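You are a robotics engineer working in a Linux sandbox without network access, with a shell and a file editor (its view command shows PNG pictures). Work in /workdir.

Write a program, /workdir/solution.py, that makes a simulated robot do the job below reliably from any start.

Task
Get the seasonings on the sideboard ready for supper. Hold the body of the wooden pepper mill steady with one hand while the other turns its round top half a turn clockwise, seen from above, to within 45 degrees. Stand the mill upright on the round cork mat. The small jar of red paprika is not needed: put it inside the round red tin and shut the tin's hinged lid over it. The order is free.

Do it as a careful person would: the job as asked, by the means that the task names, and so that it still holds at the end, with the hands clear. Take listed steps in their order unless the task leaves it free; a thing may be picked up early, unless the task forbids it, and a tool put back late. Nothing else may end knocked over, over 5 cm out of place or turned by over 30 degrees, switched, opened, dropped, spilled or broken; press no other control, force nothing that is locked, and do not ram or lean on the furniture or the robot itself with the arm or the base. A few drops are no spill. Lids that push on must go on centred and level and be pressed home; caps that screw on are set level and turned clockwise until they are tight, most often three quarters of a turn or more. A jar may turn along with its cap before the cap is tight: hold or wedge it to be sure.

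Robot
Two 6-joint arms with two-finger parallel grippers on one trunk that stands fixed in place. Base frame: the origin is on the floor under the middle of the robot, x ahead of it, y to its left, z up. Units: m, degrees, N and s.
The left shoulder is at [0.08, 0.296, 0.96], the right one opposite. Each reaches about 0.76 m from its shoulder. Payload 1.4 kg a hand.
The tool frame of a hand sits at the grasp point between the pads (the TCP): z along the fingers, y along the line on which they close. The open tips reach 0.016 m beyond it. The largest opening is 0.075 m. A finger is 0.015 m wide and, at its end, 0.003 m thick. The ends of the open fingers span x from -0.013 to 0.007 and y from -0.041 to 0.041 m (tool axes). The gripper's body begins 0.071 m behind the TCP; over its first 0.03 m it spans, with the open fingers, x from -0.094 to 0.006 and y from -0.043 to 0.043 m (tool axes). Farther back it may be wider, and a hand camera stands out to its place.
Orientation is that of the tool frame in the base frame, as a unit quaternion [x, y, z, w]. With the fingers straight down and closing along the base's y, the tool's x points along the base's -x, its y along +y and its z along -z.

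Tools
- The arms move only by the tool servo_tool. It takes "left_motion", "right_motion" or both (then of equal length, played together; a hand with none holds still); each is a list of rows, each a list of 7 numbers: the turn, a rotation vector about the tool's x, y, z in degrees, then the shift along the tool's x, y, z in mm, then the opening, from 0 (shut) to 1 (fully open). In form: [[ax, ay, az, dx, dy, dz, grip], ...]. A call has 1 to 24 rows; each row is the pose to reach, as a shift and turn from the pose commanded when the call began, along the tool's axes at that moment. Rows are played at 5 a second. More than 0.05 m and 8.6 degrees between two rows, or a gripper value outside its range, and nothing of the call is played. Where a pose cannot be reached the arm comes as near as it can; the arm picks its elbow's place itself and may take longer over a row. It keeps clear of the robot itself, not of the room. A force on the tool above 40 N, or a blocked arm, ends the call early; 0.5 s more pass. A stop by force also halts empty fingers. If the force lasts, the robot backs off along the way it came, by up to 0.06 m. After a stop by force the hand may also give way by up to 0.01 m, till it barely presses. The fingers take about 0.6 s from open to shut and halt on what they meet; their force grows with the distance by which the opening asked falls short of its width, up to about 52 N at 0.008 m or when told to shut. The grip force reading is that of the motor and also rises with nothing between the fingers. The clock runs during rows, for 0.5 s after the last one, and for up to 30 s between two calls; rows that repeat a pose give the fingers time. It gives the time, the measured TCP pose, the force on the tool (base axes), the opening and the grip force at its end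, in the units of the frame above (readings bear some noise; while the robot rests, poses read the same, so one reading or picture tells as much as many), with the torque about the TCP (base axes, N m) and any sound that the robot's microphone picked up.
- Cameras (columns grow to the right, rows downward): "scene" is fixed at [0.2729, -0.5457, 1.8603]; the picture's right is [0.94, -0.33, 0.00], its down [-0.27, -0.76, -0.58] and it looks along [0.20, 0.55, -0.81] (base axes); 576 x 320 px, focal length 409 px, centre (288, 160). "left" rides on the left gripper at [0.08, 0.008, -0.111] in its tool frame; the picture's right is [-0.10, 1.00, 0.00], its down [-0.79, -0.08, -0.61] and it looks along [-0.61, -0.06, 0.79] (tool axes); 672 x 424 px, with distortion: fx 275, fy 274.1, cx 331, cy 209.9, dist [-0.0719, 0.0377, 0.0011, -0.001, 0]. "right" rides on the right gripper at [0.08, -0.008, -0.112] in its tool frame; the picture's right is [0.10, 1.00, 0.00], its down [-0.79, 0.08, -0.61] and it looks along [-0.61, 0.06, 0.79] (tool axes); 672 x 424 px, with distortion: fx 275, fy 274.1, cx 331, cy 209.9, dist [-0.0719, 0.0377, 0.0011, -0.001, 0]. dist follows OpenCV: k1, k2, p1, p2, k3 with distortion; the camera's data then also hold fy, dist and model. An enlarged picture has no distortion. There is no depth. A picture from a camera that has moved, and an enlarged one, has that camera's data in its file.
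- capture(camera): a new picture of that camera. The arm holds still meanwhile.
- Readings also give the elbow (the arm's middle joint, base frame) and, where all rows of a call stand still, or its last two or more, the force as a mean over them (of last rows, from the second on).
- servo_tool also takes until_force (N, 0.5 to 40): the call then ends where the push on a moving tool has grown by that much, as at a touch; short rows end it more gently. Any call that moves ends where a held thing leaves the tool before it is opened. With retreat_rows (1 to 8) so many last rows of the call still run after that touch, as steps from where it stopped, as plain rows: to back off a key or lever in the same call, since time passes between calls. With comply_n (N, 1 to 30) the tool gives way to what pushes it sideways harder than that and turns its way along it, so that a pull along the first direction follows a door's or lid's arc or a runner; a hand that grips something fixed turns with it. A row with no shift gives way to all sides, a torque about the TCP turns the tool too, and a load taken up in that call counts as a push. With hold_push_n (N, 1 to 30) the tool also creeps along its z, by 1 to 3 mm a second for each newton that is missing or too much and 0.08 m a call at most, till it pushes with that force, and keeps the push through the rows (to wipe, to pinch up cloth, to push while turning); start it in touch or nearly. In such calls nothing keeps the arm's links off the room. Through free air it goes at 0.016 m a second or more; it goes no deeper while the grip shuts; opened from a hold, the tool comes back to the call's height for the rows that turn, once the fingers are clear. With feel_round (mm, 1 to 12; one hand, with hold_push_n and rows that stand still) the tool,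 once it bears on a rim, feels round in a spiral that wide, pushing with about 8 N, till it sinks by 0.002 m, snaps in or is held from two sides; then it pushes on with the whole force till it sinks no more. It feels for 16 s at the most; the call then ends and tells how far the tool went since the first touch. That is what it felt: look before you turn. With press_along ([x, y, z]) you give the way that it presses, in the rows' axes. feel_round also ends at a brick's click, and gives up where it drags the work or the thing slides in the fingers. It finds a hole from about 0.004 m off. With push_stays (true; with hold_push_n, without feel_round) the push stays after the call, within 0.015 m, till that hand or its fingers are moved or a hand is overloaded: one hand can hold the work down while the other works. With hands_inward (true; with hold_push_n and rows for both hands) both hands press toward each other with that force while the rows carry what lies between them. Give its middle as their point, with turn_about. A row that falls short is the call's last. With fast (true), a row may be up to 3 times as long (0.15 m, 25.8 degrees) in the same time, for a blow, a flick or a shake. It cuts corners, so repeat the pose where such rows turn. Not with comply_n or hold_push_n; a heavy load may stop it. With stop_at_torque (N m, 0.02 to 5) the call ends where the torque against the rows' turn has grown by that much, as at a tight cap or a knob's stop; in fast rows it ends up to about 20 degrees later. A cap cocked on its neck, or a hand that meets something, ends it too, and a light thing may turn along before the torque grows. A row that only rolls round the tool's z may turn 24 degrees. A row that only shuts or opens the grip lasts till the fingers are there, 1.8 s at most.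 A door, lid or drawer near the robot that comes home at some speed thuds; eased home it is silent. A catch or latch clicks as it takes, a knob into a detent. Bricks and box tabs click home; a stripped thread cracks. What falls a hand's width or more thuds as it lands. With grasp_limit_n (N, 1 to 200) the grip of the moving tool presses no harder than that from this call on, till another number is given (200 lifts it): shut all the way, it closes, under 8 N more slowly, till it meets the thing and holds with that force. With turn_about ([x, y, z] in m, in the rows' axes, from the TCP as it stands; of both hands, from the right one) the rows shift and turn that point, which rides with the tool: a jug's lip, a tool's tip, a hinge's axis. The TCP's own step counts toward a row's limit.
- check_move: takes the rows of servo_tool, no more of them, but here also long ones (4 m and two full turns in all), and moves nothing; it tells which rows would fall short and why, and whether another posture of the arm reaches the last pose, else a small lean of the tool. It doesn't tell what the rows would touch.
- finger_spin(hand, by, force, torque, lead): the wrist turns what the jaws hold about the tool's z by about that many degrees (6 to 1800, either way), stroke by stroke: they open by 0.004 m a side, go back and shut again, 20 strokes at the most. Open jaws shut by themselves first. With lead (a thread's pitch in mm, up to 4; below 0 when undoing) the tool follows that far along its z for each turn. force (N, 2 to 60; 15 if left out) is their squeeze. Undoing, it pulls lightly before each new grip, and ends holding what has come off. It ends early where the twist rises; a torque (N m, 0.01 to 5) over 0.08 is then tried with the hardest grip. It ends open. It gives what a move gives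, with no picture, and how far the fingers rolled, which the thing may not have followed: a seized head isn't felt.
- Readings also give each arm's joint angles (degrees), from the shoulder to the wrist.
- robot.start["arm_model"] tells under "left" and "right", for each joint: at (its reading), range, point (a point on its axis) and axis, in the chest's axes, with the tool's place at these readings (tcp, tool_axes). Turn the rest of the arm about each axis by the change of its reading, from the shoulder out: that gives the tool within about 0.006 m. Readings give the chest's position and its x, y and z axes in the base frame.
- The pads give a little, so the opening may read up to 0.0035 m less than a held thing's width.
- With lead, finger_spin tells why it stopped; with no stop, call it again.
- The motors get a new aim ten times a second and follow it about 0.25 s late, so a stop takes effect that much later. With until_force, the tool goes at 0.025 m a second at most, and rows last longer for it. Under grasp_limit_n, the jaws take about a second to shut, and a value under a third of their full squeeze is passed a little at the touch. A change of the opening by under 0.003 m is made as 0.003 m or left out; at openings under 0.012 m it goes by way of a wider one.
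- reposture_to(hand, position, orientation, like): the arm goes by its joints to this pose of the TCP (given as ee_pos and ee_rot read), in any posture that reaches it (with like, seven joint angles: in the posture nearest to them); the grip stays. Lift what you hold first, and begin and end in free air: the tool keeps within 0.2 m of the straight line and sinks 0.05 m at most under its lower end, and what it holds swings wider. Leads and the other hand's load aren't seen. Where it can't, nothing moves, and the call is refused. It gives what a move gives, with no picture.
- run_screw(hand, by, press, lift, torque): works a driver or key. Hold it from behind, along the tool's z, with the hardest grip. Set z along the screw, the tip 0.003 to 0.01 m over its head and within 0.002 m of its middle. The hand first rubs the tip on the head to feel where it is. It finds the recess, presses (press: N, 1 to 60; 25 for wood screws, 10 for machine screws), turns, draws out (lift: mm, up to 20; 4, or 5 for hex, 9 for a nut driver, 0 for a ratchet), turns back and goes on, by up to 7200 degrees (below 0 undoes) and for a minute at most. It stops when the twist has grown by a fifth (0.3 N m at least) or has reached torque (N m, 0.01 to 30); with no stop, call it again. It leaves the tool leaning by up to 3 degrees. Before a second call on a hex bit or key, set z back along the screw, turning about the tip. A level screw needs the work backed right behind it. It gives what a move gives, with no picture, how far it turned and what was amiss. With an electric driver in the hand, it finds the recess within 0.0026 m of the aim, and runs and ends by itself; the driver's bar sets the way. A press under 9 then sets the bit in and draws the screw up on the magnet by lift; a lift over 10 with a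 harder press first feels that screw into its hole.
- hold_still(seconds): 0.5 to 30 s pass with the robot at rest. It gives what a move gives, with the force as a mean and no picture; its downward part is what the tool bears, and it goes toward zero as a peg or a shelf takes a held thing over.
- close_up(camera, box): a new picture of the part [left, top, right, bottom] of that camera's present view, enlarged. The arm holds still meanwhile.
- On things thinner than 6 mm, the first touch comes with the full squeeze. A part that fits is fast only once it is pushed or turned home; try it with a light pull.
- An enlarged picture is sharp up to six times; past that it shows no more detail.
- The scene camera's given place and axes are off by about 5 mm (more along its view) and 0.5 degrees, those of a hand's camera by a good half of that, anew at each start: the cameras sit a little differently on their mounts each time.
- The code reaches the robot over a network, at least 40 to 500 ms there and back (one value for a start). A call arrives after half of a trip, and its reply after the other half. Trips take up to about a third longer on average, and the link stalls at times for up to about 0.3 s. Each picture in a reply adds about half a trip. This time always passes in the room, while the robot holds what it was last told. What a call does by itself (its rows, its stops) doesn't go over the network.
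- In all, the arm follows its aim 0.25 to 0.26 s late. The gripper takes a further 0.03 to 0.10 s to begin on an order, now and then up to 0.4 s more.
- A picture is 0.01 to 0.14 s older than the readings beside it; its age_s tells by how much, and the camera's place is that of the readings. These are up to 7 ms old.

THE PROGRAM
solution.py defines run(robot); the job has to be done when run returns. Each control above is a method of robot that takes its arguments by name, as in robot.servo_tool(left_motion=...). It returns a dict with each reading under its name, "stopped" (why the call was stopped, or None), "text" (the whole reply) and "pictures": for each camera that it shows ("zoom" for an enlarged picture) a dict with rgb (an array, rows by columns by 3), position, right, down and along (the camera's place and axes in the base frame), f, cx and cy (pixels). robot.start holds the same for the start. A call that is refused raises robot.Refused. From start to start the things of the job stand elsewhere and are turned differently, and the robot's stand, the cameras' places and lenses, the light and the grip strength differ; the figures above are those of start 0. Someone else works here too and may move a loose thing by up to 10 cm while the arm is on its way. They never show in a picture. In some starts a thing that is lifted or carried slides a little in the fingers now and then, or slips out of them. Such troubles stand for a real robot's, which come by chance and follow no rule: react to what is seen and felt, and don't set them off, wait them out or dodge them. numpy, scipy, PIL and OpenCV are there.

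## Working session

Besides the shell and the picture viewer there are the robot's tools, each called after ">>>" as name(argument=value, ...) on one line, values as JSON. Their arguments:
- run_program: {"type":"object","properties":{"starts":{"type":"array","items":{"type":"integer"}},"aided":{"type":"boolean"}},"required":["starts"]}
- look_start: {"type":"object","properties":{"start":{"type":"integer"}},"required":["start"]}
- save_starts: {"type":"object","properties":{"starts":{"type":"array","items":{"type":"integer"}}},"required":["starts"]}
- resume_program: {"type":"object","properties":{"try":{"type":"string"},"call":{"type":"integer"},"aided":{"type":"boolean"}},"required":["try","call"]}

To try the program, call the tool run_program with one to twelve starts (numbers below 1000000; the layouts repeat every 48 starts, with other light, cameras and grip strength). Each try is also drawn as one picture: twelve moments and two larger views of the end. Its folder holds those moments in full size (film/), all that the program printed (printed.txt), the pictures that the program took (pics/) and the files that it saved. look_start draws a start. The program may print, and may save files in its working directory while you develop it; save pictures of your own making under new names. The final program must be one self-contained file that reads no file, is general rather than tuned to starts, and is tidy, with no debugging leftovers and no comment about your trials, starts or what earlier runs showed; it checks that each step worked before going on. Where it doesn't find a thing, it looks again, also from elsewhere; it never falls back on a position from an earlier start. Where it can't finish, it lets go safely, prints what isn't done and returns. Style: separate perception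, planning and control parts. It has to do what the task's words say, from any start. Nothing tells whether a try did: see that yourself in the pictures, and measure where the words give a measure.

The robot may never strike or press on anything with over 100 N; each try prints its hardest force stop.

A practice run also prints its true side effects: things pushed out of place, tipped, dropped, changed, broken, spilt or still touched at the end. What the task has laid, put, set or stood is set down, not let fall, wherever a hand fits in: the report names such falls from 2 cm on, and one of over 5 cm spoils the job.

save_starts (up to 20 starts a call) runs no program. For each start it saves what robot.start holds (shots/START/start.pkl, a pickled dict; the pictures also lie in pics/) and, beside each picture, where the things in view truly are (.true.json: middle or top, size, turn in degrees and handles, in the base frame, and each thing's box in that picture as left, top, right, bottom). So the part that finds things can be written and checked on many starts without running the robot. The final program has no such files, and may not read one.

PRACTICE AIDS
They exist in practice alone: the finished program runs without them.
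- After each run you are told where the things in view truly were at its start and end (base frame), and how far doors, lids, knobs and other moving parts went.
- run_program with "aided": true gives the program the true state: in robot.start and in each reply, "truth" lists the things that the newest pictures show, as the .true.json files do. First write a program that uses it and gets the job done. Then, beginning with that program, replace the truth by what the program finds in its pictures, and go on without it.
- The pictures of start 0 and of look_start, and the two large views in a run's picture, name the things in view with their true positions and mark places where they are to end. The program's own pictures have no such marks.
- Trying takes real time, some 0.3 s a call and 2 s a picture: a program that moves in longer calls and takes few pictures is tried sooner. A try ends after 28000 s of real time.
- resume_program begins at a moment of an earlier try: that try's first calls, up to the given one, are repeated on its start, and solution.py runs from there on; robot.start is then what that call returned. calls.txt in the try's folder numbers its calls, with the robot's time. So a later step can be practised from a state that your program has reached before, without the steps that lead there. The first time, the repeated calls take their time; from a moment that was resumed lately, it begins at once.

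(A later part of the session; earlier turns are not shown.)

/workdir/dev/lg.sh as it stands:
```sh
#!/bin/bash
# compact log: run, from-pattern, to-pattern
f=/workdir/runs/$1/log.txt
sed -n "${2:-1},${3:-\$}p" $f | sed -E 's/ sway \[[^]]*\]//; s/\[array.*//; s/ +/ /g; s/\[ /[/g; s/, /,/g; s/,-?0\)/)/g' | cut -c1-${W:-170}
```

>>> run_program(starts=[314,299,302,312,328,295,321,331,320,290,305,310])

```text
start 314: the program ran to its end; ended at 498 s after 246 calls; force stops 0; side effects: none; picture: runs/025_start314/film.png
truly, at the start (base frame, m): pepper mill middle [0.577, 0.137, 0.963], turned -108.0 degrees; pepper mill top middle [0.577, 0.137, 1.013], turned to 0.0 degrees (shut 0.0, open 360.0); cork trivet middle [0.549, 0.328, 0.937], turned -95.0 degrees; paprika jar middle [0.511, 0.031, 0.967], turned 93.0 degrees; empty biscuits caddy middle [0.645, -0.306, 0.98], turned 87.0 degrees; empty biscuits caddy lid middle [0.548, -0.301, 1.101], turned to 105.0 degrees (shut 0.0, open 105.0); flared glass vase middle [0.75, -0.14, 1.03], turned -90.0 degrees
truly, at the end (base frame, m): pepper mill middle [0.547, 0.327, 0.977], turned -108.0 degrees; pepper mill top middle [0.547, 0.327, 1.027], turned to 171.1 degrees (shut 0.0, open 360.0); cork trivet middle [0.549, 0.328, 0.937], turned -95.0 degrees; paprika jar middle [0.63, -0.341, 0.973], turned 66.0 degrees; empty biscuits caddy middle [0.639, -0.31, 0.98], turned 82.0 degrees; empty biscuits caddy lid middle [0.639, -0.31, 1.036], turned to -0.0 degrees (shut 0.0, open 105.0); wine cooler dial middle [0.515, 0.457, 0.812], turned to 70.0 degrees (shut 0.0, open 140.0); flared glass vase middle [0.75, -0.14, 1.03], turned -90.0 degrees; radio volume dial middle [0.765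, 0.502, 1.045], turned to 0.0 degrees (shut 0.0, open 140.0)
truly, parts that move: pepper mill top turns from 0 (shut) to 360 (open) degrees: 0 at the start, -0.6 to 171.1 on the way, 171.1 at the end; empty biscuits caddy lid turns from 0 (shut) to 105 (open) degrees: 105 at the start, -0 to 105 on the way, -0 at the end; radio volume dial turns from 0 (shut) to 140 (open) degrees: 0 at the start, 0 to 0 on the way, 0 at the end; wine cooler dial turns from 0 (shut) to 140 (open) degrees: 70 at the start, 70 to 70 on the way, 70 at the end
stow_jar: there is too little room to carry the jar
stow_jar: there is too little room to carry the jar
stow_jar: there is no room to put the jar down
Done.

start 299: the program ran to its end; ended at 362 s after 225 calls; force stops 0; side effects: none; picture: runs/025_start299/film.png
truly, at the start (base frame, m): pepper mill middle [0.708, 0.08, 0.963], turned 170.0 degrees; pepper mill top middle [0.708, 0.08, 1.013], turned to 0.0 degrees (shut 0.0, open 360.0); cork trivet middle [0.615, 0.454, 0.937], turned -14.0 degrees; paprika jar middle [0.63, -0.103, 0.967], turned 60.0 degrees; empty biscuits caddy middle [0.633, -0.228, 0.98], turned 94.0 degrees; empty biscuits caddy lid middle [0.536, -0.236, 1.101], turned to 105.0 degrees (shut 0.0, open 105.0); wine cooler dial middle [0.565, 0.507, 0.812], turned to 70.0 degrees (shut 0.0, open 140.0)
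truly, at the end (base frame, m): pepper mill middle [0.613, 0.45, 0.977], turned 173.0 degrees; pepper mill top middle [0.613, 0.45, 1.027], turned to 170.7 degrees (shut 0.0, open 360.0); cork trivet middle [0.615, 0.454, 0.937], turned -14.0 degrees; paprika jar middle [0.64, -0.225, 0.973], turned 116.0 degrees; empty biscuits caddy middle [0.633, -0.23, 0.98], turned 94.0 degrees; empty biscuits caddy lid middle [0.633, -0.23, 1.036], turned to -0.0 degrees (shut 0.0, open 105.0); wine cooler dial middle [0.565, 0.507, 0.812], turned to 70.0 degrees (shut 0.0, open 140.0); bunch of twigs middle [0.818, 0.219, 1.172], turned -89.0 degrees
truly, parts that move: pepper mill top turns from 0 (shut) to 360 (open) degrees: 0 at the start, 0 to 170.7 on the way, 170.7 at the end; empty biscuits caddy lid turns from 0 (shut) to 105 (open) degrees: 105 at the start, -0 to 105 on the way, -0 at the end; wine cooler dial turns from 0 (shut) to 140 (open) degrees: 70 at the start, 70 to 70 on the way, 70 at the end; radio volume dial turns from 0 (shut) to 140 (open) degrees: 0 at the start, 0 to 0 on the way, 0 at the end
stow_jar: there is too little room to carry the jar
Done.

start 302: the program ran to its end; ended at 266 s after 178 calls; force stops 0; side effects: none; picture: runs/025_start302/film.png
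truly, at the start (base frame, m): pepper mill middle [0.616, 0.116, 0.963], turned 168.0 degrees; pepper mill top middle [0.616, 0.116, 1.013], turned to -0.0 degrees (shut 0.0, open 360.0); cork trivet middle [0.643, 0.307, 0.937], turned -79.0 degrees; paprika jar middle [0.581, 0.003, 0.967], turned 125.0 degrees; empty biscuits caddy middle [0.612, -0.208, 0.98], turned 55.0 degrees; empty biscuits caddy lid middle [0.532, -0.153, 1.101], turned to 105.0 degrees (shut 0.0, open 105.0); flared glass vase middle [0.8, -0.14, 1.03], turned -90.0 degrees
truly, at the end (base frame, m): pepper mill middle [0.64, 0.305, 0.977], turned 168.0 degrees; pepper mill top middle [0.64, 0.305, 1.027], turned to 173.6 degrees (shut 0.0, open 360.0); cork trivet middle [0.643, 0.307, 0.937], turned -79.0 degrees; empty biscuits caddy middle [0.612, -0.208, 0.98], turned 55.0 degrees; empty biscuits caddy lid middle [0.612, -0.208, 1.036], turned to -0.0 degrees (shut 0.0, open 105.0); wine cooler dial middle [0.565, 0.457, 0.812], turned to 70.0 degrees (shut 0.0, open 140.0); flared glass vase middle [0.8, -0.14, 1.03], turned -90.0 degrees; radio volume dial middle [0.815, 0.502, 1.045], turned to 0.0 degrees (shut 0.0, open 140.0)
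truly, parts that move: pepper mill top turns from 0 (shut) to 360 (open) degrees: -0 at the start, -0 to 173.6 on the way, 173.6 at the end; empty biscuits caddy lid turns from 0 (shut) to 105 (open) degrees: 105 at the start, -0 to 105 on the way, -0 at the end; radio volume dial turns from 0 (shut) to 140 (open) degrees: 0 at the start, 0 to 0 on the way, 0 at the end; wine cooler dial turns from 0 (shut) to 140 (open) degrees: 70 at the start, 70 to 70 on the way, 70 at the end
Done.

start 312: the program ran to its end; ended at 335 s after 204 calls; force stops 0; side effects: none; picture: runs/025_start312/film.png
truly, at the start (base frame, m): pepper mill middle [0.692, 0.121, 0.963], turned 117.0 degrees; pepper mill top middle [0.692, 0.121, 1.013], turned to -0.0 degrees (shut 0.0, open 360.0); cork trivet middle [0.622, 0.297, 0.937], turned -103.0 degrees; paprika jar middle [0.656, -0.083, 0.967], turned 138.0 degrees; empty biscuits caddy middle [0.618, -0.345, 0.98], turned 110.0 degrees; empty biscuits caddy lid middle [0.527, -0.379, 1.101], turned to 105.0 degrees (shut 0.0, open 105.0)
truly, at the end (base frame, m): pepper mill middle [0.618, 0.295, 0.977], turned 120.0 degrees; pepper mill top middle [0.618, 0.295, 1.027], turned to 174.3 degrees (shut 0.0, open 360.0); cork trivet middle [0.622, 0.297, 0.937], turned -103.0 degrees; empty biscuits caddy middle [0.618, -0.345, 0.98], turned 111.0 degrees; empty biscuits caddy lid middle [0.618, -0.344, 1.036], turned to -0.0 degrees (shut 0.0, open 105.0); wine cooler dial middle [0.565, 0.407, 0.812], turned to 70.0 degrees (shut 0.0, open 140.0); flared glass vase middle [0.8, -0.19, 1.03], turned -90.0 degrees; radio volume dial middle [0.815, 0.452, 1.045], turned to 0.0 degrees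 (shut 0.0, open 140.0)
truly, parts that move: pepper mill top turns from 0 (shut) to 360 (open) degrees: -0 at the start, -0.1 to 174.3 on the way, 174.3 at the end; empty biscuits caddy lid turns from 0 (shut) to 105 (open) degrees: 105 at the start, -0 to 105 on the way, -0 at the end; radio volume dial turns from 0 (shut) to 140 (open) degrees: 0 at the start, 0 to 0 on the way, 0 at the end; wine cooler dial turns from 0 (shut) to 140 (open) degrees: 70 at the start, 70 to 70 on the way, 70 at the end
Done.

start 328: the program ran to its end; ended at 286 s after 188 calls; force stops 0; side effects: none; picture: runs/025_start328/film.png
truly, at the start (base frame, m): pepper mill middle [0.662, 0.052, 0.963], turned -61.0 degrees; pepper mill top middle [0.662, 0.052, 1.013], turned to 0.0 degrees (shut 0.0, open 360.0); cork trivet middle [0.62, 0.485, 0.937], turned -18.0 degrees; paprika jar middle [0.561, 0.013, 0.967], turned 112.0 degrees; empty biscuits caddy middle [0.604, -0.128, 0.98], turned -100.0 degrees; empty biscuits caddy lid middle [0.7, -0.145, 1.101], turned to 105.0 degrees (shut 0.0, open 105.0); wine cooler dial middle [0.565, 0.507, 0.812], turned to 70.0 degrees (shut 0.0, open 140.0)
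truly, at the end (base frame, m): pepper mill middle [0.619, 0.484, 0.977], turned -61.0 degrees; pepper mill top middle [0.619, 0.484, 1.027], turned to 170.9 degrees (shut 0.0, open 360.0); cork trivet middle [0.62, 0.485, 0.937], turned -18.0 degrees; empty biscuits caddy middle [0.604, -0.128, 0.98], turned -100.0 degrees; empty biscuits caddy lid middle [0.603, -0.128, 1.036], turned to -0.0 degrees (shut 0.0, open 105.0); wine cooler dial middle [0.565, 0.507, 0.812], turned to 70.0 degrees (shut 0.0, open 140.0); bunch of twigs middle [0.818, 0.219, 1.172], turned -89.0 degrees
truly, parts that move: pepper mill top turns from 0 (shut) to 360 (open) degrees: 0 at the start, -0.4 to 170.9 on the way, 170.9 at the end; empty biscuits caddy lid turns from 0 (shut) to 105 (open) degrees: 105 at the start, -0 to 105 on the way, -0 at the end; wine cooler dial turns from 0 (shut) to 140 (open) degrees: 70 at the start, 70 to 70 on the way, 70 at the end; radio volume dial turns from 0 (shut) to 140 (open) degrees: 0 at the start, 0 to 0 on the way, 0 at the end
Done.

start 295: the program ran to its end; ended at 522 s after 285 calls; force stops 0; side effects: none; picture: runs/025_start295/film.png
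truly, at the start (base frame, m): pepper mill middle [0.621, 0.121, 0.963], turned -44.0 degrees; pepper mill top middle [0.621, 0.121, 1.013], turned to -0.0 degrees (shut 0.0, open 360.0); cork trivet middle [0.635, 0.483, 0.937], turned 14.0 degrees; paprika jar middle [0.685, -0.063, 0.967], turned 17.0 degrees; empty biscuits caddy middle [0.594, -0.235, 0.98], turned 109.0 degrees; empty biscuits caddy lid middle [0.502, -0.267, 1.101], turned to 105.0 degrees (shut 0.0, open 105.0); wine cooler dial middle [0.565, 0.507, 0.812], turned to 70.0 degrees (shut 0.0, open 140.0)
truly, at the end (base frame, m): pepper mill middle [0.631, 0.491, 0.977], turned -36.0 degrees; pepper mill top middle [0.631, 0.491, 1.027], turned to 178.7 degrees (shut 0.0, open 360.0); cork trivet middle [0.635, 0.483, 0.937], turned 14.0 degrees; paprika jar middle [0.656, -0.301, 0.973], turned 65.0 degrees; empty biscuits caddy middle [0.665, -0.283, 0.98], turned 88.0 degrees; empty biscuits caddy lid middle [0.666, -0.283, 1.036], turned to -0.0 degrees (shut 0.0, open 105.0); wine cooler dial middle [0.565, 0.507, 0.812], turned to 70.0 degrees (shut 0.0, open 140.0); bunch of twigs middle [0.818, 0.219, 1.172], turned -89.0 degrees
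truly, parts that move: pepper mill top turns from 0 (shut) to 360 (open) degrees: -0 at the start, -0.4 to 178.8 on the way, 178.7 at the end; empty biscuits caddy lid turns from 0 (shut) to 105 (open) degrees: 105 at the start, -0 to 105 on the way, -0 at the end; wine cooler dial turns from 0 (shut) to 140 (open) degrees: 70 at the start, 70 to 70 on the way, 70 at the end; radio volume dial turns from 0 (shut) to 140 (open) degrees: 0 at the start, 0 to 0 on the way, 0 at the end
stow_jar: the right hand was stopped: stopped in row 12 (right hand): the arm was blocked (hand on something outside); the commanded pose is now the measured one
stow_jar: there is too little room to carry the jar
stow_jar: there is too little room to carry the jar
Done.

start 321: the program ran to its end; ended at 281 s after 196 calls; force stops 0; side effects: none; picture: runs/025_start321/film.png
truly, at the start (base frame, m): pepper mill middle [0.709, 0.039, 0.963], turned -76.0 degrees; pepper mill top middle [0.709, 0.039, 1.013], turned to 0.0 degrees (shut 0.0, open 360.0); cork trivet middle [0.639, 0.285, 0.937], turned -157.0 degrees; paprika jar middle [0.629, 0.042, 0.967], turned 48.0 degrees; empty biscuits caddy middle [0.606, -0.15, 0.98], turned 166.0 degrees; empty biscuits caddy lid middle [0.583, -0.244, 1.101], turned to 105.0 degrees (shut 0.0, open 105.0); wine cooler dial middle [0.565, 0.507, 0.812], turned to 70.0 degrees (shut 0.0, open 140.0)
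truly, at the end (base frame, m): pepper mill middle [0.637, 0.283, 0.977], turned -78.0 degrees; pepper mill top middle [0.637, 0.283, 1.027], turned to 167.7 degrees (shut 0.0, open 360.0); cork trivet middle [0.639, 0.285, 0.937], turned -157.0 degrees; empty biscuits caddy middle [0.606, -0.15, 0.98], turned 166.0 degrees; empty biscuits caddy lid middle [0.606, -0.149, 1.036], turned to -0.0 degrees (shut 0.0, open 105.0); wine cooler dial middle [0.565, 0.507, 0.812], turned to 70.0 degrees (shut 0.0, open 140.0); bunch of twigs middle [0.818, 0.219, 1.172], turned -89.0 degrees
truly, parts that move: pepper mill top turns from 0 (shut) to 360 (open) degrees: 0 at the start, -1.9 to 167.7 on the way, 167.7 at the end; empty biscuits caddy lid turns from 0 (shut) to 105 (open) degrees: 105 at the start, -0 to 105 on the way, -0 at the end; wine cooler dial turns from 0 (shut) to 140 (open) degrees: 70 at the start, 70 to 70 on the way, 70 at the end; radio volume dial turns from 0 (shut) to 140 (open) degrees: 0 at the start, 0 to 0 on the way, 0 at the end
Done.

start 331: the program ran to its end; ended at 340 s after 200 calls; force stops 0; side effects: none; picture: runs/025_start331/film.png
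truly, at the start (base frame, m): pepper mill middle [0.65, 0.123, 0.963], turned 39.0 degrees; pepper mill top middle [0.65, 0.123, 1.013], turned to -0.0 degrees (shut 0.0, open 360.0); cork trivet middle [0.579, 0.347, 0.937], turned -151.0 degrees; paprika jar middle [0.56, -0.187, 0.967], turned -66.0 degrees; empty biscuits caddy middle [0.594, -0.305, 0.98], turned 0.0 degrees; empty biscuits caddy lid middle [0.594, -0.208, 1.101], turned to 105.0 degrees (shut 0.0, open 105.0)
truly, at the end (base frame, m): pepper mill middle [0.577, 0.346, 0.977], turned 41.0 degrees; pepper mill top middle [0.577, 0.346, 1.027], turned to 173.9 degrees (shut 0.0, open 360.0); cork trivet middle [0.579, 0.347, 0.937], turned -151.0 degrees; empty biscuits caddy middle [0.595, -0.304, 0.98], turned 0.0 degrees; empty biscuits caddy lid middle [0.595, -0.305, 1.036], turned to -0.0 degrees (shut 0.0, open 105.0); wine cooler dial middle [0.515, 0.457, 0.812], turned to 70.0 degrees (shut 0.0, open 140.0); radio volume dial middle [0.765, 0.502, 1.045], turned to 0.0 degrees (shut 0.0, open 140.0); flared glass vase middle [0.75, -0.14, 1.03], turned -90.0 degrees
truly, parts that move: pepper mill top turns from 0 (shut) to 360 (open) degrees: -0 at the start, -0.5 to 173.9 on the way, 173.9 at the end; empty biscuits caddy lid turns from 0 (shut) to 105 (open) degrees: 105 at the start, -0 to 105 on the way, -0 at the end; radio volume dial turns from 0 (shut) to 140 (open) degrees: 0 at the start, 0 to 0 on the way, 0 at the end; wine cooler dial turns from 0 (shut) to 140 (open) degrees: 70 at the start, 70 to 70 on the way, 70 at the end
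Done.

start 320: the program ran to its end; ended at 377 s after 213 calls; force stops 0; side effects: none; picture: runs/025_start320/film.png
truly, at the start (base frame, m): pepper mill middle [0.529, 0.133, 0.963], turned -110.0 degrees; pepper mill top middle [0.529, 0.133, 1.013], turned to -0.0 degrees (shut 0.0, open 360.0); cork trivet middle [0.572, 0.474, 0.937], turned 66.0 degrees; paprika jar middle [0.654, 0.157, 0.967], turned -12.0 degrees; empty biscuits caddy middle [0.548, -0.186, 0.98], turned -21.0 degrees; empty biscuits caddy lid middle [0.583, -0.095, 1.101], turned to 105.0 degrees (shut 0.0, open 105.0); wine cooler dial middle [0.515, 0.557, 0.812], turned to 70.0 degrees (shut 0.0, open 140.0); wire bottle carrier middle [0.82, 0.275, 1.104], turned -90.0 degrees
truly, at the end (base frame, m): pepper mill middle [0.57, 0.472, 0.977], turned -113.0 degrees; pepper mill top middle [0.57, 0.472, 1.027], turned to 171.7 degrees (shut 0.0, open 360.0); cork trivet middle [0.572, 0.474, 0.937], turned 66.0 degrees; empty biscuits caddy middle [0.548, -0.186, 0.98], turned -21.0 degrees; empty biscuits caddy lid middle [0.548, -0.187, 1.036], turned to -0.0 degrees (shut 0.0, open 105.0); wine cooler dial middle [0.515, 0.557, 0.812], turned to 70.0 degrees (shut 0.0, open 140.0); bunch of twigs middle [0.768, 0.269, 1.172], turned -89.0 degrees
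truly, parts that move: pepper mill top turns from 0 (shut) to 360 (open) degrees: -0 at the start, -0.1 to 171.7 on the way, 171.7 at the end; empty biscuits caddy lid turns from 0 (shut) to 105 (open) degrees: 105 at the start, -0 to 105 on the way, -0 at the end; wine cooler dial turns from 0 (shut) to 140 (open) degrees: 70 at the start, 70 to 70 on the way, 70 at the end; radio volume dial turns from 0 (shut) to 140 (open) degrees: 0 at the start, 0 to 0 on the way, 0 at the end
stow_jar: the jar is not where it was
stow_jar: there is too little room to carry the jar
stow_jar: the right hand was stopped: stopped in row 7 (right hand): the held thing left the tool; the commanded pose is now the measured one
Done.

start 290: the program ran to its end; ended at 270 s after 176 calls; force stops 0; side effects: none; picture: runs/025_start290/film.png
truly, at the start (base frame, m): pepper mill middle [0.539, 0.122, 0.963], turned -43.0 degrees; pepper mill top middle [0.539, 0.122, 1.013], turned to -0.0 degrees (shut 0.0, open 360.0); cork trivet middle [0.576, 0.27, 0.937], turned 89.0 degrees; paprika jar middle [0.557, -0.018, 0.967], turned -93.0 degrees; empty biscuits caddy middle [0.547, -0.168, 0.98], turned 11.0 degrees; empty biscuits caddy lid middle [0.528, -0.073, 1.101], turned to 105.0 degrees (shut 0.0, open 105.0); flared glass vase middle [0.75, -0.14, 1.03], turned -90.0 degrees
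truly, at the end (base frame, m): pepper mill middle [0.573, 0.27, 0.977], turned -41.0 degrees; pepper mill top middle [0.573, 0.27, 1.027], turned to 176.9 degrees (shut 0.0, open 360.0); cork trivet middle [0.576, 0.27, 0.937], turned 89.0 degrees; empty biscuits caddy middle [0.548, -0.169, 0.98], turned 12.0 degrees; empty biscuits caddy lid middle [0.548, -0.17, 1.036], turned to -0.0 degrees (shut 0.0, open 105.0); wine cooler dial middle [0.515, 0.457, 0.812], turned to 70.0 degrees (shut 0.0, open 140.0); radio volume dial middle [0.765, 0.502, 1.045], turned to 0.0 degrees (shut 0.0, open 140.0); flared glass vase middle [0.75, -0.14, 1.03], turned -90.0 degrees
truly, parts that move: pepper mill top turns from 0 (shut) to 360 (open) degrees: -0 at the start, -0.2 to 176.9 on the way, 176.9 at the end; empty biscuits caddy lid turns from 0 (shut) to 105 (open) degrees: 105 at the start, -0 to 105 on the way, -0 at the end; radio volume dial turns from 0 (shut) to 140 (open) degrees: 0 at the start, 0 to 0 on the way, 0 at the end; wine cooler dial turns from 0 (shut) to 140 (open) degrees: 70 at the start, 70 to 70 on the way, 70 at the end
Done.

start 305: the program ran to its end; ended at 324 s after 188 calls; force stops 0; side effects: none; picture: runs/025_start305/film.png
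truly, at the start (base frame, m): pepper mill middle [0.517, 0.127, 0.963], turned -30.0 degrees; pepper mill top middle [0.517, 0.127, 1.013], turned to 0.0 degrees (shut 0.0, open 360.0); cork trivet middle [0.488, 0.382, 0.937], turned 78.0 degrees; paprika jar middle [0.549, 0.014, 0.967], turned 163.0 degrees; empty biscuits caddy middle [0.459, -0.196, 0.98], turned 154.0 degrees; empty biscuits caddy lid middle [0.416, -0.283, 1.101], turned to 105.0 degrees (shut 0.0, open 105.0); wine cooler dial middle [0.415, 0.457, 0.812], turned to 70.0 degrees (shut 0.0, open 140.0); flared glass vase middle [0.65, -0.14, 1.03], turned -90.0 degrees; wire bottle carrier middle [0.72, 0.175, 1.104], turned -90.0 degrees
truly, at the end (base frame, m): pepper mill middle [0.487, 0.381, 0.977], turned -26.0 degrees; pepper mill top middle [0.487, 0.381, 1.027], turned to 177.8 degrees (shut 0.0, open 360.0); cork trivet middle [0.488, 0.382, 0.937], turned 78.0 degrees; empty biscuits caddy middle [0.459, -0.196, 0.98], turned 154.0 degrees; empty biscuits caddy lid middle [0.459, -0.195, 1.036], turned to -0.0 degrees (shut 0.0, open 105.0); wine cooler dial middle [0.415, 0.457, 0.812], turned to 70.0 degrees (shut 0.0, open 140.0); radio volume dial middle [0.665, 0.502, 1.045], turned to 0.0 degrees (shut 0.0, open 140.0); flared glass vase middle [0.65, -0.14, 1.03], turned -90.0 degrees
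truly, parts that move: pepper mill top turns from 0 (shut) to 360 (open) degrees: 0 at the start, 0 to 177.9 on the way, 177.8 at the end; empty biscuits caddy lid turns from 0 (shut) to 105 (open) degrees: 105 at the start, -0 to 105 on the way, -0 at the end; wine cooler dial turns from 0 (shut) to 140 (open) degrees: 70 at the start, 70 to 70 on the way, 70 at the end; radio volume dial turns from 0 (shut) to 140 (open) degrees: 0 at the start, 0 to 0 on the way, 0 at the end
Done.

start 310: the program ran to its end; ended at 347 s after 216 calls; force stops 0; side effects: low twigs was pushed out of place; picture: runs/025_start310/film.png
truly, at the start (base frame, m): pepper mill middle [0.482, 0.036, 0.963], turned 145.0 degrees; pepper mill top middle [0.482, 0.036, 1.013], turned to 0.0 degrees (shut 0.0, open 360.0); cork trivet middle [0.466, 0.315, 0.937], turned 174.0 degrees; paprika jar middle [0.57, -0.014, 0.967], turned -143.0 degrees; empty biscuits caddy middle [0.459, -0.191, 0.98], turned -109.0 degrees; empty biscuits caddy lid middle [0.55, -0.223, 1.101], turned to 104.1 degrees (shut 0.0, open 105.0); wine cooler dial middle [0.415, 0.457, 0.812], turned to 70.0 degrees (shut 0.0, open 140.0); flared glass vase middle [0.65, -0.14, 1.03], turned -90.0 degrees
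truly, at the end (base frame, m): pepper mill middle [0.462, 0.316, 0.977], turned 142.0 degrees; pepper mill top middle [0.462, 0.316, 1.027], turned to 175.6 degrees (shut 0.0, open 360.0); cork trivet middle [0.466, 0.315, 0.937], turned 174.0 degrees; paprika jar middle [0.485, -0.185, 0.973], turned -152.0 degrees; empty biscuits caddy middle [0.459, -0.191, 0.98], turned -109.0 degrees; empty biscuits caddy lid middle [0.458, -0.191, 1.036], turned to -0.0 degrees (shut 0.0, open 105.0); wine cooler dial middle [0.415, 0.457, 0.812], turned to 70.0 degrees (shut 0.0, open 140.0); radio volume dial middle [0.665, 0.502, 1.045], turned to 0.0 degrees (shut 0.0, open 140.0); flared glass vase middle [0.651, -0.134, 1.03], turned -98.0 degrees
truly, parts that move: pepper mill top turns from 0 (shut) to 360 (open) degrees: 0 at the start, -0.2 to 175.6 on the way, 175.6 at the end; empty biscuits caddy lid turns from 0 (shut) to 105 (open) degrees: 104.1 at the start, -0 to 105 on the way, -0 at the end; wine cooler dial turns from 0 (shut) to 140 (open) degrees: 70 at the start, 70 to 70 on the way, 70 at the end; radio volume dial turns from 0 (shut) to 140 (open) degrees: 0 at the start, 0 to 0 on the way, 0 at the end; floor heating dial turns from 0 (shut) to 140 (open) degrees: 0 at the start, 0 to 0 on the way, 0 at the end
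stow_jar: the right hand was stopped: stopped in row 5 (right hand): the held thing left the tool; the commanded pose is now the measured one
stow_jar: the jar is not where it was
Done.
```

```bash
cd /workdir; dev/lg.sh 025_start295 1 75
```

```text
 see 0 scene ['tin','mat','mill','jar'] tin*(595,-245) mat*(646,484) mill*(626,115) jar*(689,-72) lid*105 | chi0 sway 
 edge 534 -0.5
 t3 l 4 [336,302,884,0,90,0] lag [1.6 0.1 1.6] [-0.5 -0.8 -0.1] w75.1 F [4.1 -0.2 -0.3] 
 t4 r 4 [247,-300,884,0,90,0] lag [-1.4 -0.4 -0. ] [-0.3 -0. 0.1] w75.1 F [4.1 0.1 0.6] 
 plan_path left margin 88.4 0.0s {}
 t8 l 13 [424,129,1072,-22,42,0] lag [1.3 -2.4 7.9] [-0.5 -1.4 -0.5] w75.1 F [-1.2 1.5 -2.3] 
 see 1 left tin*(598,-241) mat(645,485) mill*(626,116) jar*(690,-69) lid*105 | chi3 mill 1.00/0.9 jar 0.97/1.0 lid 0.91/1.0 tin 0.92/0.9
 edge 534 0.0
 plan_path left margin 101.5 0.0s {}
 t12 l 10 [424,330,1078,-33,40,0] lag [0.3 -0. 1.7] [-0.2 0.1 -0.4] w75.1 F [-1. -2.4 -2.3] 
 see 2 left tin*(597,-243) mat*(643,479) mill*(627,115) jar*(690,-70) lid*105 | chi2 mill 0.90/1.0 jar 0.97/0.7 lid 0.91/1.0 tin 0.94/1.0 mat 1.00/0.5
 edge 534 -0.5
 plan_path right margin 43.1 0.0s {}
 t18 r 13 [419,-137,1078,21,41,0] lag [4.2 3.4 2.4] [0.2 -0.6 0.5] w75.1 F [-5.5 -2.3 -5.1] 
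 see 3 right tin*(597,-239) mat*(643,483) mill*(626,118) jar*(690,-67) lid*105 | chi3 lid 0.89/0.5 tin 0.95/0.7 jar 0.86/1.0 mill 0.86/0.9 mat 0.98/1.0
 edge 534 -0.5
 plan_path right margin 32.5 0.7s {}
 t23 r 12 [421,-331,1080,32,40,0] lag [0.3 -2.1 0.3] [0.4 -0. 0.2] w75.1 F [-3.8 2. -4. ] 
 see 4 right tin*(598,-239) mat*(641,483) mill*(626,119) jar*(690,-66) lid*105 | chi4 lid 0.84/0.4 tin 0.96/0.7 jar 0.89/0.4 mill 0.78/1.0 mat 1.00/1.0
 edge 534 -0.5
== survey None turned 0 
 see 5 right ['tin'] tin*(598,-239) mat*(641,483) mill*(626,119) jar*(690,-66) lid*105 | chi0 lid 0.84/0.4 tin 0.97/0.7 jar 0.91/0.4 mill 0.77/1.0 mat 1.00/1.0
 see 6 left ['jar'] tin*(597,-239) mat*(641,483) mill*(626,119) jar*(690,-66) lid*105 | chi0 mill 0.91/1.0 jar 0.97/0.6 lid 0.90/1.0 tin 0.94/1.0 mat 1.00/0.5
 plan_carry right margin 9.0 1.5s {'pick': [690,-66,990,13,29,0],'put': [617,-259,1000,-46,31,0]}
 plan_carry left margin -5.3 5.2s {'pick': [690,-66,996,-35,17,0],'put': [567,-213,1005,-57,17,0]}
 t34 r 2 [420,-333,1081,33,39,1] lag [0.6 -1. -0.5] [0.1 0.1 0.3] w65.1 F [-1.4 2.7 -1.6] 
 plan_path right margin 23.3 1.1s {}
 t40 r 20 [537,-66,1009,17,22,8] lag [2.5 -1.5 -2.6] [-0.6 0.4 -0.2] w65.1 F [-6.1 -2.7 -1.2] 
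 see 7 right ['jar'] tin(597,-239) mat*(641,482) mill*(626,118) jar*(689,-67) lid105 | chi6 tin 0.25/0.5 jar 0.86/1.0 mill 0.70/1.0 mat 1.00/0.4
 plan_path right margin 23.7 0.0s {}
 t44 r 8 [619,-81,1008,13,29,0] lag [3.3 -2.3 -2.6] [-0.4 0.4 -0.1] w65.1 F [-7.8 -3.2 -2.7] 
 see 8 right ['jar'] tin(597,-239) mat(641,482) mill*(625,118) jar*(689,-67) lid105 | chi1 tin 0.42/0.3 jar 0.87/1.0 mill 0.73/0.9
 t47 r 3 [645,-76,1003,13,28,1] lag [3.3 -0.5 -3.6] [-0.6 0.6 0.1] w65.1 F [-8.5 -3.1 -1.8] 
 see 9 right ['jar'] tin(597,-239) mat(641,482) mill*(625,118) jar*(689,-67) lid105 | chi0 tin 0.06/0.2 jar 0.84/1.0 mill 0.86/0.6
 t50 r 6 [687,-66,997,13,28,1] lag [1.8 -1.3 -6.3] [-0.6 0.7 0.1] w65.1 F [-10.1 -3.9 -2.8] 
 t51 r 1 [690,-67,991,13,29,0] lag [0.9 -1.3 -6.4] [-0.6 0.5 0.3] w65.1 F [-10.1 -3.9 -2.3] 
 t53 r 2 [691,-67,992,13,29,0] lag [-0.1 -1.4 -6.9] [-0.4 0.6 -0.2] w40.5 F [-3.5 -1. -0.5] 
 t54 r 3 [685,-68,993,13,31,-1] lag [-0.5 0.1 18.9] [0.8 -1.7 -0. ] w40.5 F [-7.6 -2.9 -4.1] 
 t55 r 1 [686,-68,997,13,30,0] lag [1.7 0.9 21.5] [1. -2.4 -0. ] w40.5 F [3.1 2. -1.7] 
 see 10 right ['jar'] tin(597,-239) mat(641,482) mill(626,118) jar*(683,-69,6) lid105 | chi2 jar 0.82/0.7 mill 0.68/0.2 tilt 1
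 see 11 left ['tin'] tin*(683,-269) mat*(641,482) mill*(626,118) jar*(684,-69,5) lid*105 | chi0 mill 0.90/1.0 jar 1.00/0.5 lid 0.01/0.6 tin 0.06/0.8 mat 1.00/0.4 tilt 1
 plan_put right margin 8.1 0.6s {'put': [699,-271,1003,-8,37,1]}
 plan_path right margin 12.8 1.5s {}
 t63 r 11 [655,-129,1112,15,18,0] lag [-0. -2.6 21.7] [0.7 -2.6 0.3] w40.5 F [8.5 3.6 2. ] 
 see 12 right ['jar'] tin(683,-269) mat(641,482) mill(626,118) jar*(664,-125,122) lid105 | chi1 jar 0.76/0.7 tin 1.00/0.2 tilt 10
 t66 r 3 [657,-165,1131,9,17,0] lag [-1.3 -3.6 17.5] [0.9 -2.2 -0.2] w40.5 F [-5.6 -1.5 -5.3] 
 see 13 right ['jar'] tin(683,-269) mat(641,482) mill(626,118) jar*(666,-164,141) lid105 | chi1 jar 0.79/0.7 tilt 11
 t67 r 2 [658,-192,1140,2,18,1] lag [1.4 -2.7 2.4] [0.2 -0.9 -0.6] w40.5 F [-4.4 -1.4 -3.5] 
 see 14 right ['jar'] tin(683,-269) mat(641,482) mill(626,118) jar*(667,-191,149) lid105 | chi0 jar 0.71/0.7 tilt 10
 t69 r 2 [662,-217,1130,-6,20,0] lag [1.1 -3.6 5.8] [0.5 -1.3 -0.6] w40.5 F [-11.7 -2.7 -7.9] 
 see 15 right ['jar'] tin(683,-269) mat(641,482) mill(626,118) jar*(669,-218,139) lid105 | chi1 jar 0.40/0.7 lid 0.02/0.1 tin 0.14/0.2 tilt 8
 t71 r 2 [666,-245,1124,-13,21,1] lag [1.5 -2.4 5.2] [0.4 -1.3 -0.7] w40.5 F [-4.8 -0.5 -5.1] 
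 see 16 right ['jar'] tin(683,-269) mat(641,482) mill(626,118) jar(671,-246,133) lid105 | chi0 jar 0.02/0.7 lid 0.02/0.5 tin 0.04/0.3 tilt 6
 t73 r 3 [669,-271,1119,-20,23,1] lag [2.4 -2.9 3.5] [0.1 -1.1 -0.8] w40.5 F [0.9 0.7 0.2] 
 see 17 right ['jar'] tin(683,-269) mat(641,482) mill(626,118) jar(672,-271,128) lid105 | chi1 lid 0.02/0.7 jar 0.04/0.7 tin 0.06/0.3 tilt 5
 see 18 left ['tin'] tin*(682,-269) mat*(641,482) mill*(626,117) jar*(676,-273,130) lid*105 | chi1 mill 0.89/1.0 jar 1.00/0.4 tin 0.90/0.9 lid 0.89/0.4 mat 1.00/0.4 tilt 
 plan_put right margin 7.3 0.7s {'put': [698,-271,1001,-7,38,1]}
 t79 r 12 [716,-245,1113,-2,20,5] lag [0. 0. 0.] [0. 0. 0.] w40.5 F [3.6 0.6 2. ] stopped in row 12 (right hand): the arm was blocked (hand on something outside); the com
 TEXT clock: 79.3 | left_ee_pos: [0.4226,0.3338,1.0809] | left_ee_rot: [0.249,0.869,-0.109,0.413] | left_ft_force: [-0.3,-0.1,-0.2] | left_moment: [-0.02,0.0,0.04] | left
== stow_jar Trouble('the right hand was stopped: stopped in row 12 (right hand): the arm was blocked (hand on something outside); the commanded pose is now the measured o
 t83 r 15 [663,-281,1094,-21,26,-1] lag [3.8 7.5 16.3] [0.4 -3.3 0.4] w40.5 F [12.8 0.2 4.5] 
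 see 19 right ['jar'] tin(682,-269) mat(641,482) mill(626,117) jar(667,-284,104) lid105 | chi0 lid 0.02/0.8 jar 0.01/0.7 tin 0.05/0.4 tilt 4
 plan_put right margin 20.0 0.4s {'put': [593,-85,990,42,30,1]}
 plan_path right margin 6.5 1.9s {}
 t88 r 2 [655,-270,1093,-20,28,-2] lag [2.2 9.1 20.7] [0.6 -3.8 1.3] w40.5 F [6.4 0. 0.9] 
 see 20 right ['jar'] tin(682,-269) mat(641,482) mill(626,117) jar(656,-273,103) lid105 | chi0 lid 0.02/0.9 jar 0.02/0.7 tin 0.01/0.4 tilt 3
 t90 r 2 [647,-245,1101,-16,28,-2] lag [1.3 7.1 24.4] [0.9 -4.5 1.3] w40.5 F [-2.3 -1.4 -3.5] 
 see 21 right ['jar'] tin(682,-269) mat(641,482) mill(626,117) jar(648,-247,111) lid105 | chi0 jar 0.04/0.7 lid 0.02/1.0 tin 0.00/0.4 tilt 3
 t93 r 2 [639,-220,1112,-12,27,-2] lag [-0.5 6.6 25.5] [0.9 -4.4 1.3] w40.5 F [-0.7 -1.4 -2.9] 
 see 22 right ['jar'] tin(682,-269) mat(641,482) mill(626,117) jar*(637,-222,121) lid105 | chi0 jar 0.46/0.7 lid 0.00/0.9 tin 0.01/0.3 tilt 2
 t94 r 2 [630,-195,1123,-7,27,-2] lag [-0.5 5.2 25.9] [1.1 -4.4 1.2] w40.5 F [1.6 -1.1 -3.3] 
 see 23 right ['jar'] tin(682,-269) mat(641,482) mill(626,117) jar*(629,-196,132) lid105 | chi0 jar 0.84/0.7 lid 0.02/0.5 tin -0.01/0.3 tilt 2
 t97 r 4 [616,-160,1074,5,31,0] lag [5.2 5.2 21. ] [0.8 -4.8 0.9] w40.5 F [5.8 2.5 3.5] 
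 see 24 right ['jar'] tin(682,-269) mat(641,482) mill(626,117) jar*(610,-161,83) lid105 | chi0 jar 0.80/0.7 tin 0.16/0.5 tilt 3
 t102 r 9 [584,-88,1004,42,31,2] lag [10.3 2.8 6.9] [0.6 -3.3 1. ] w40.5 F [2.8 1.1 1.8] 
```

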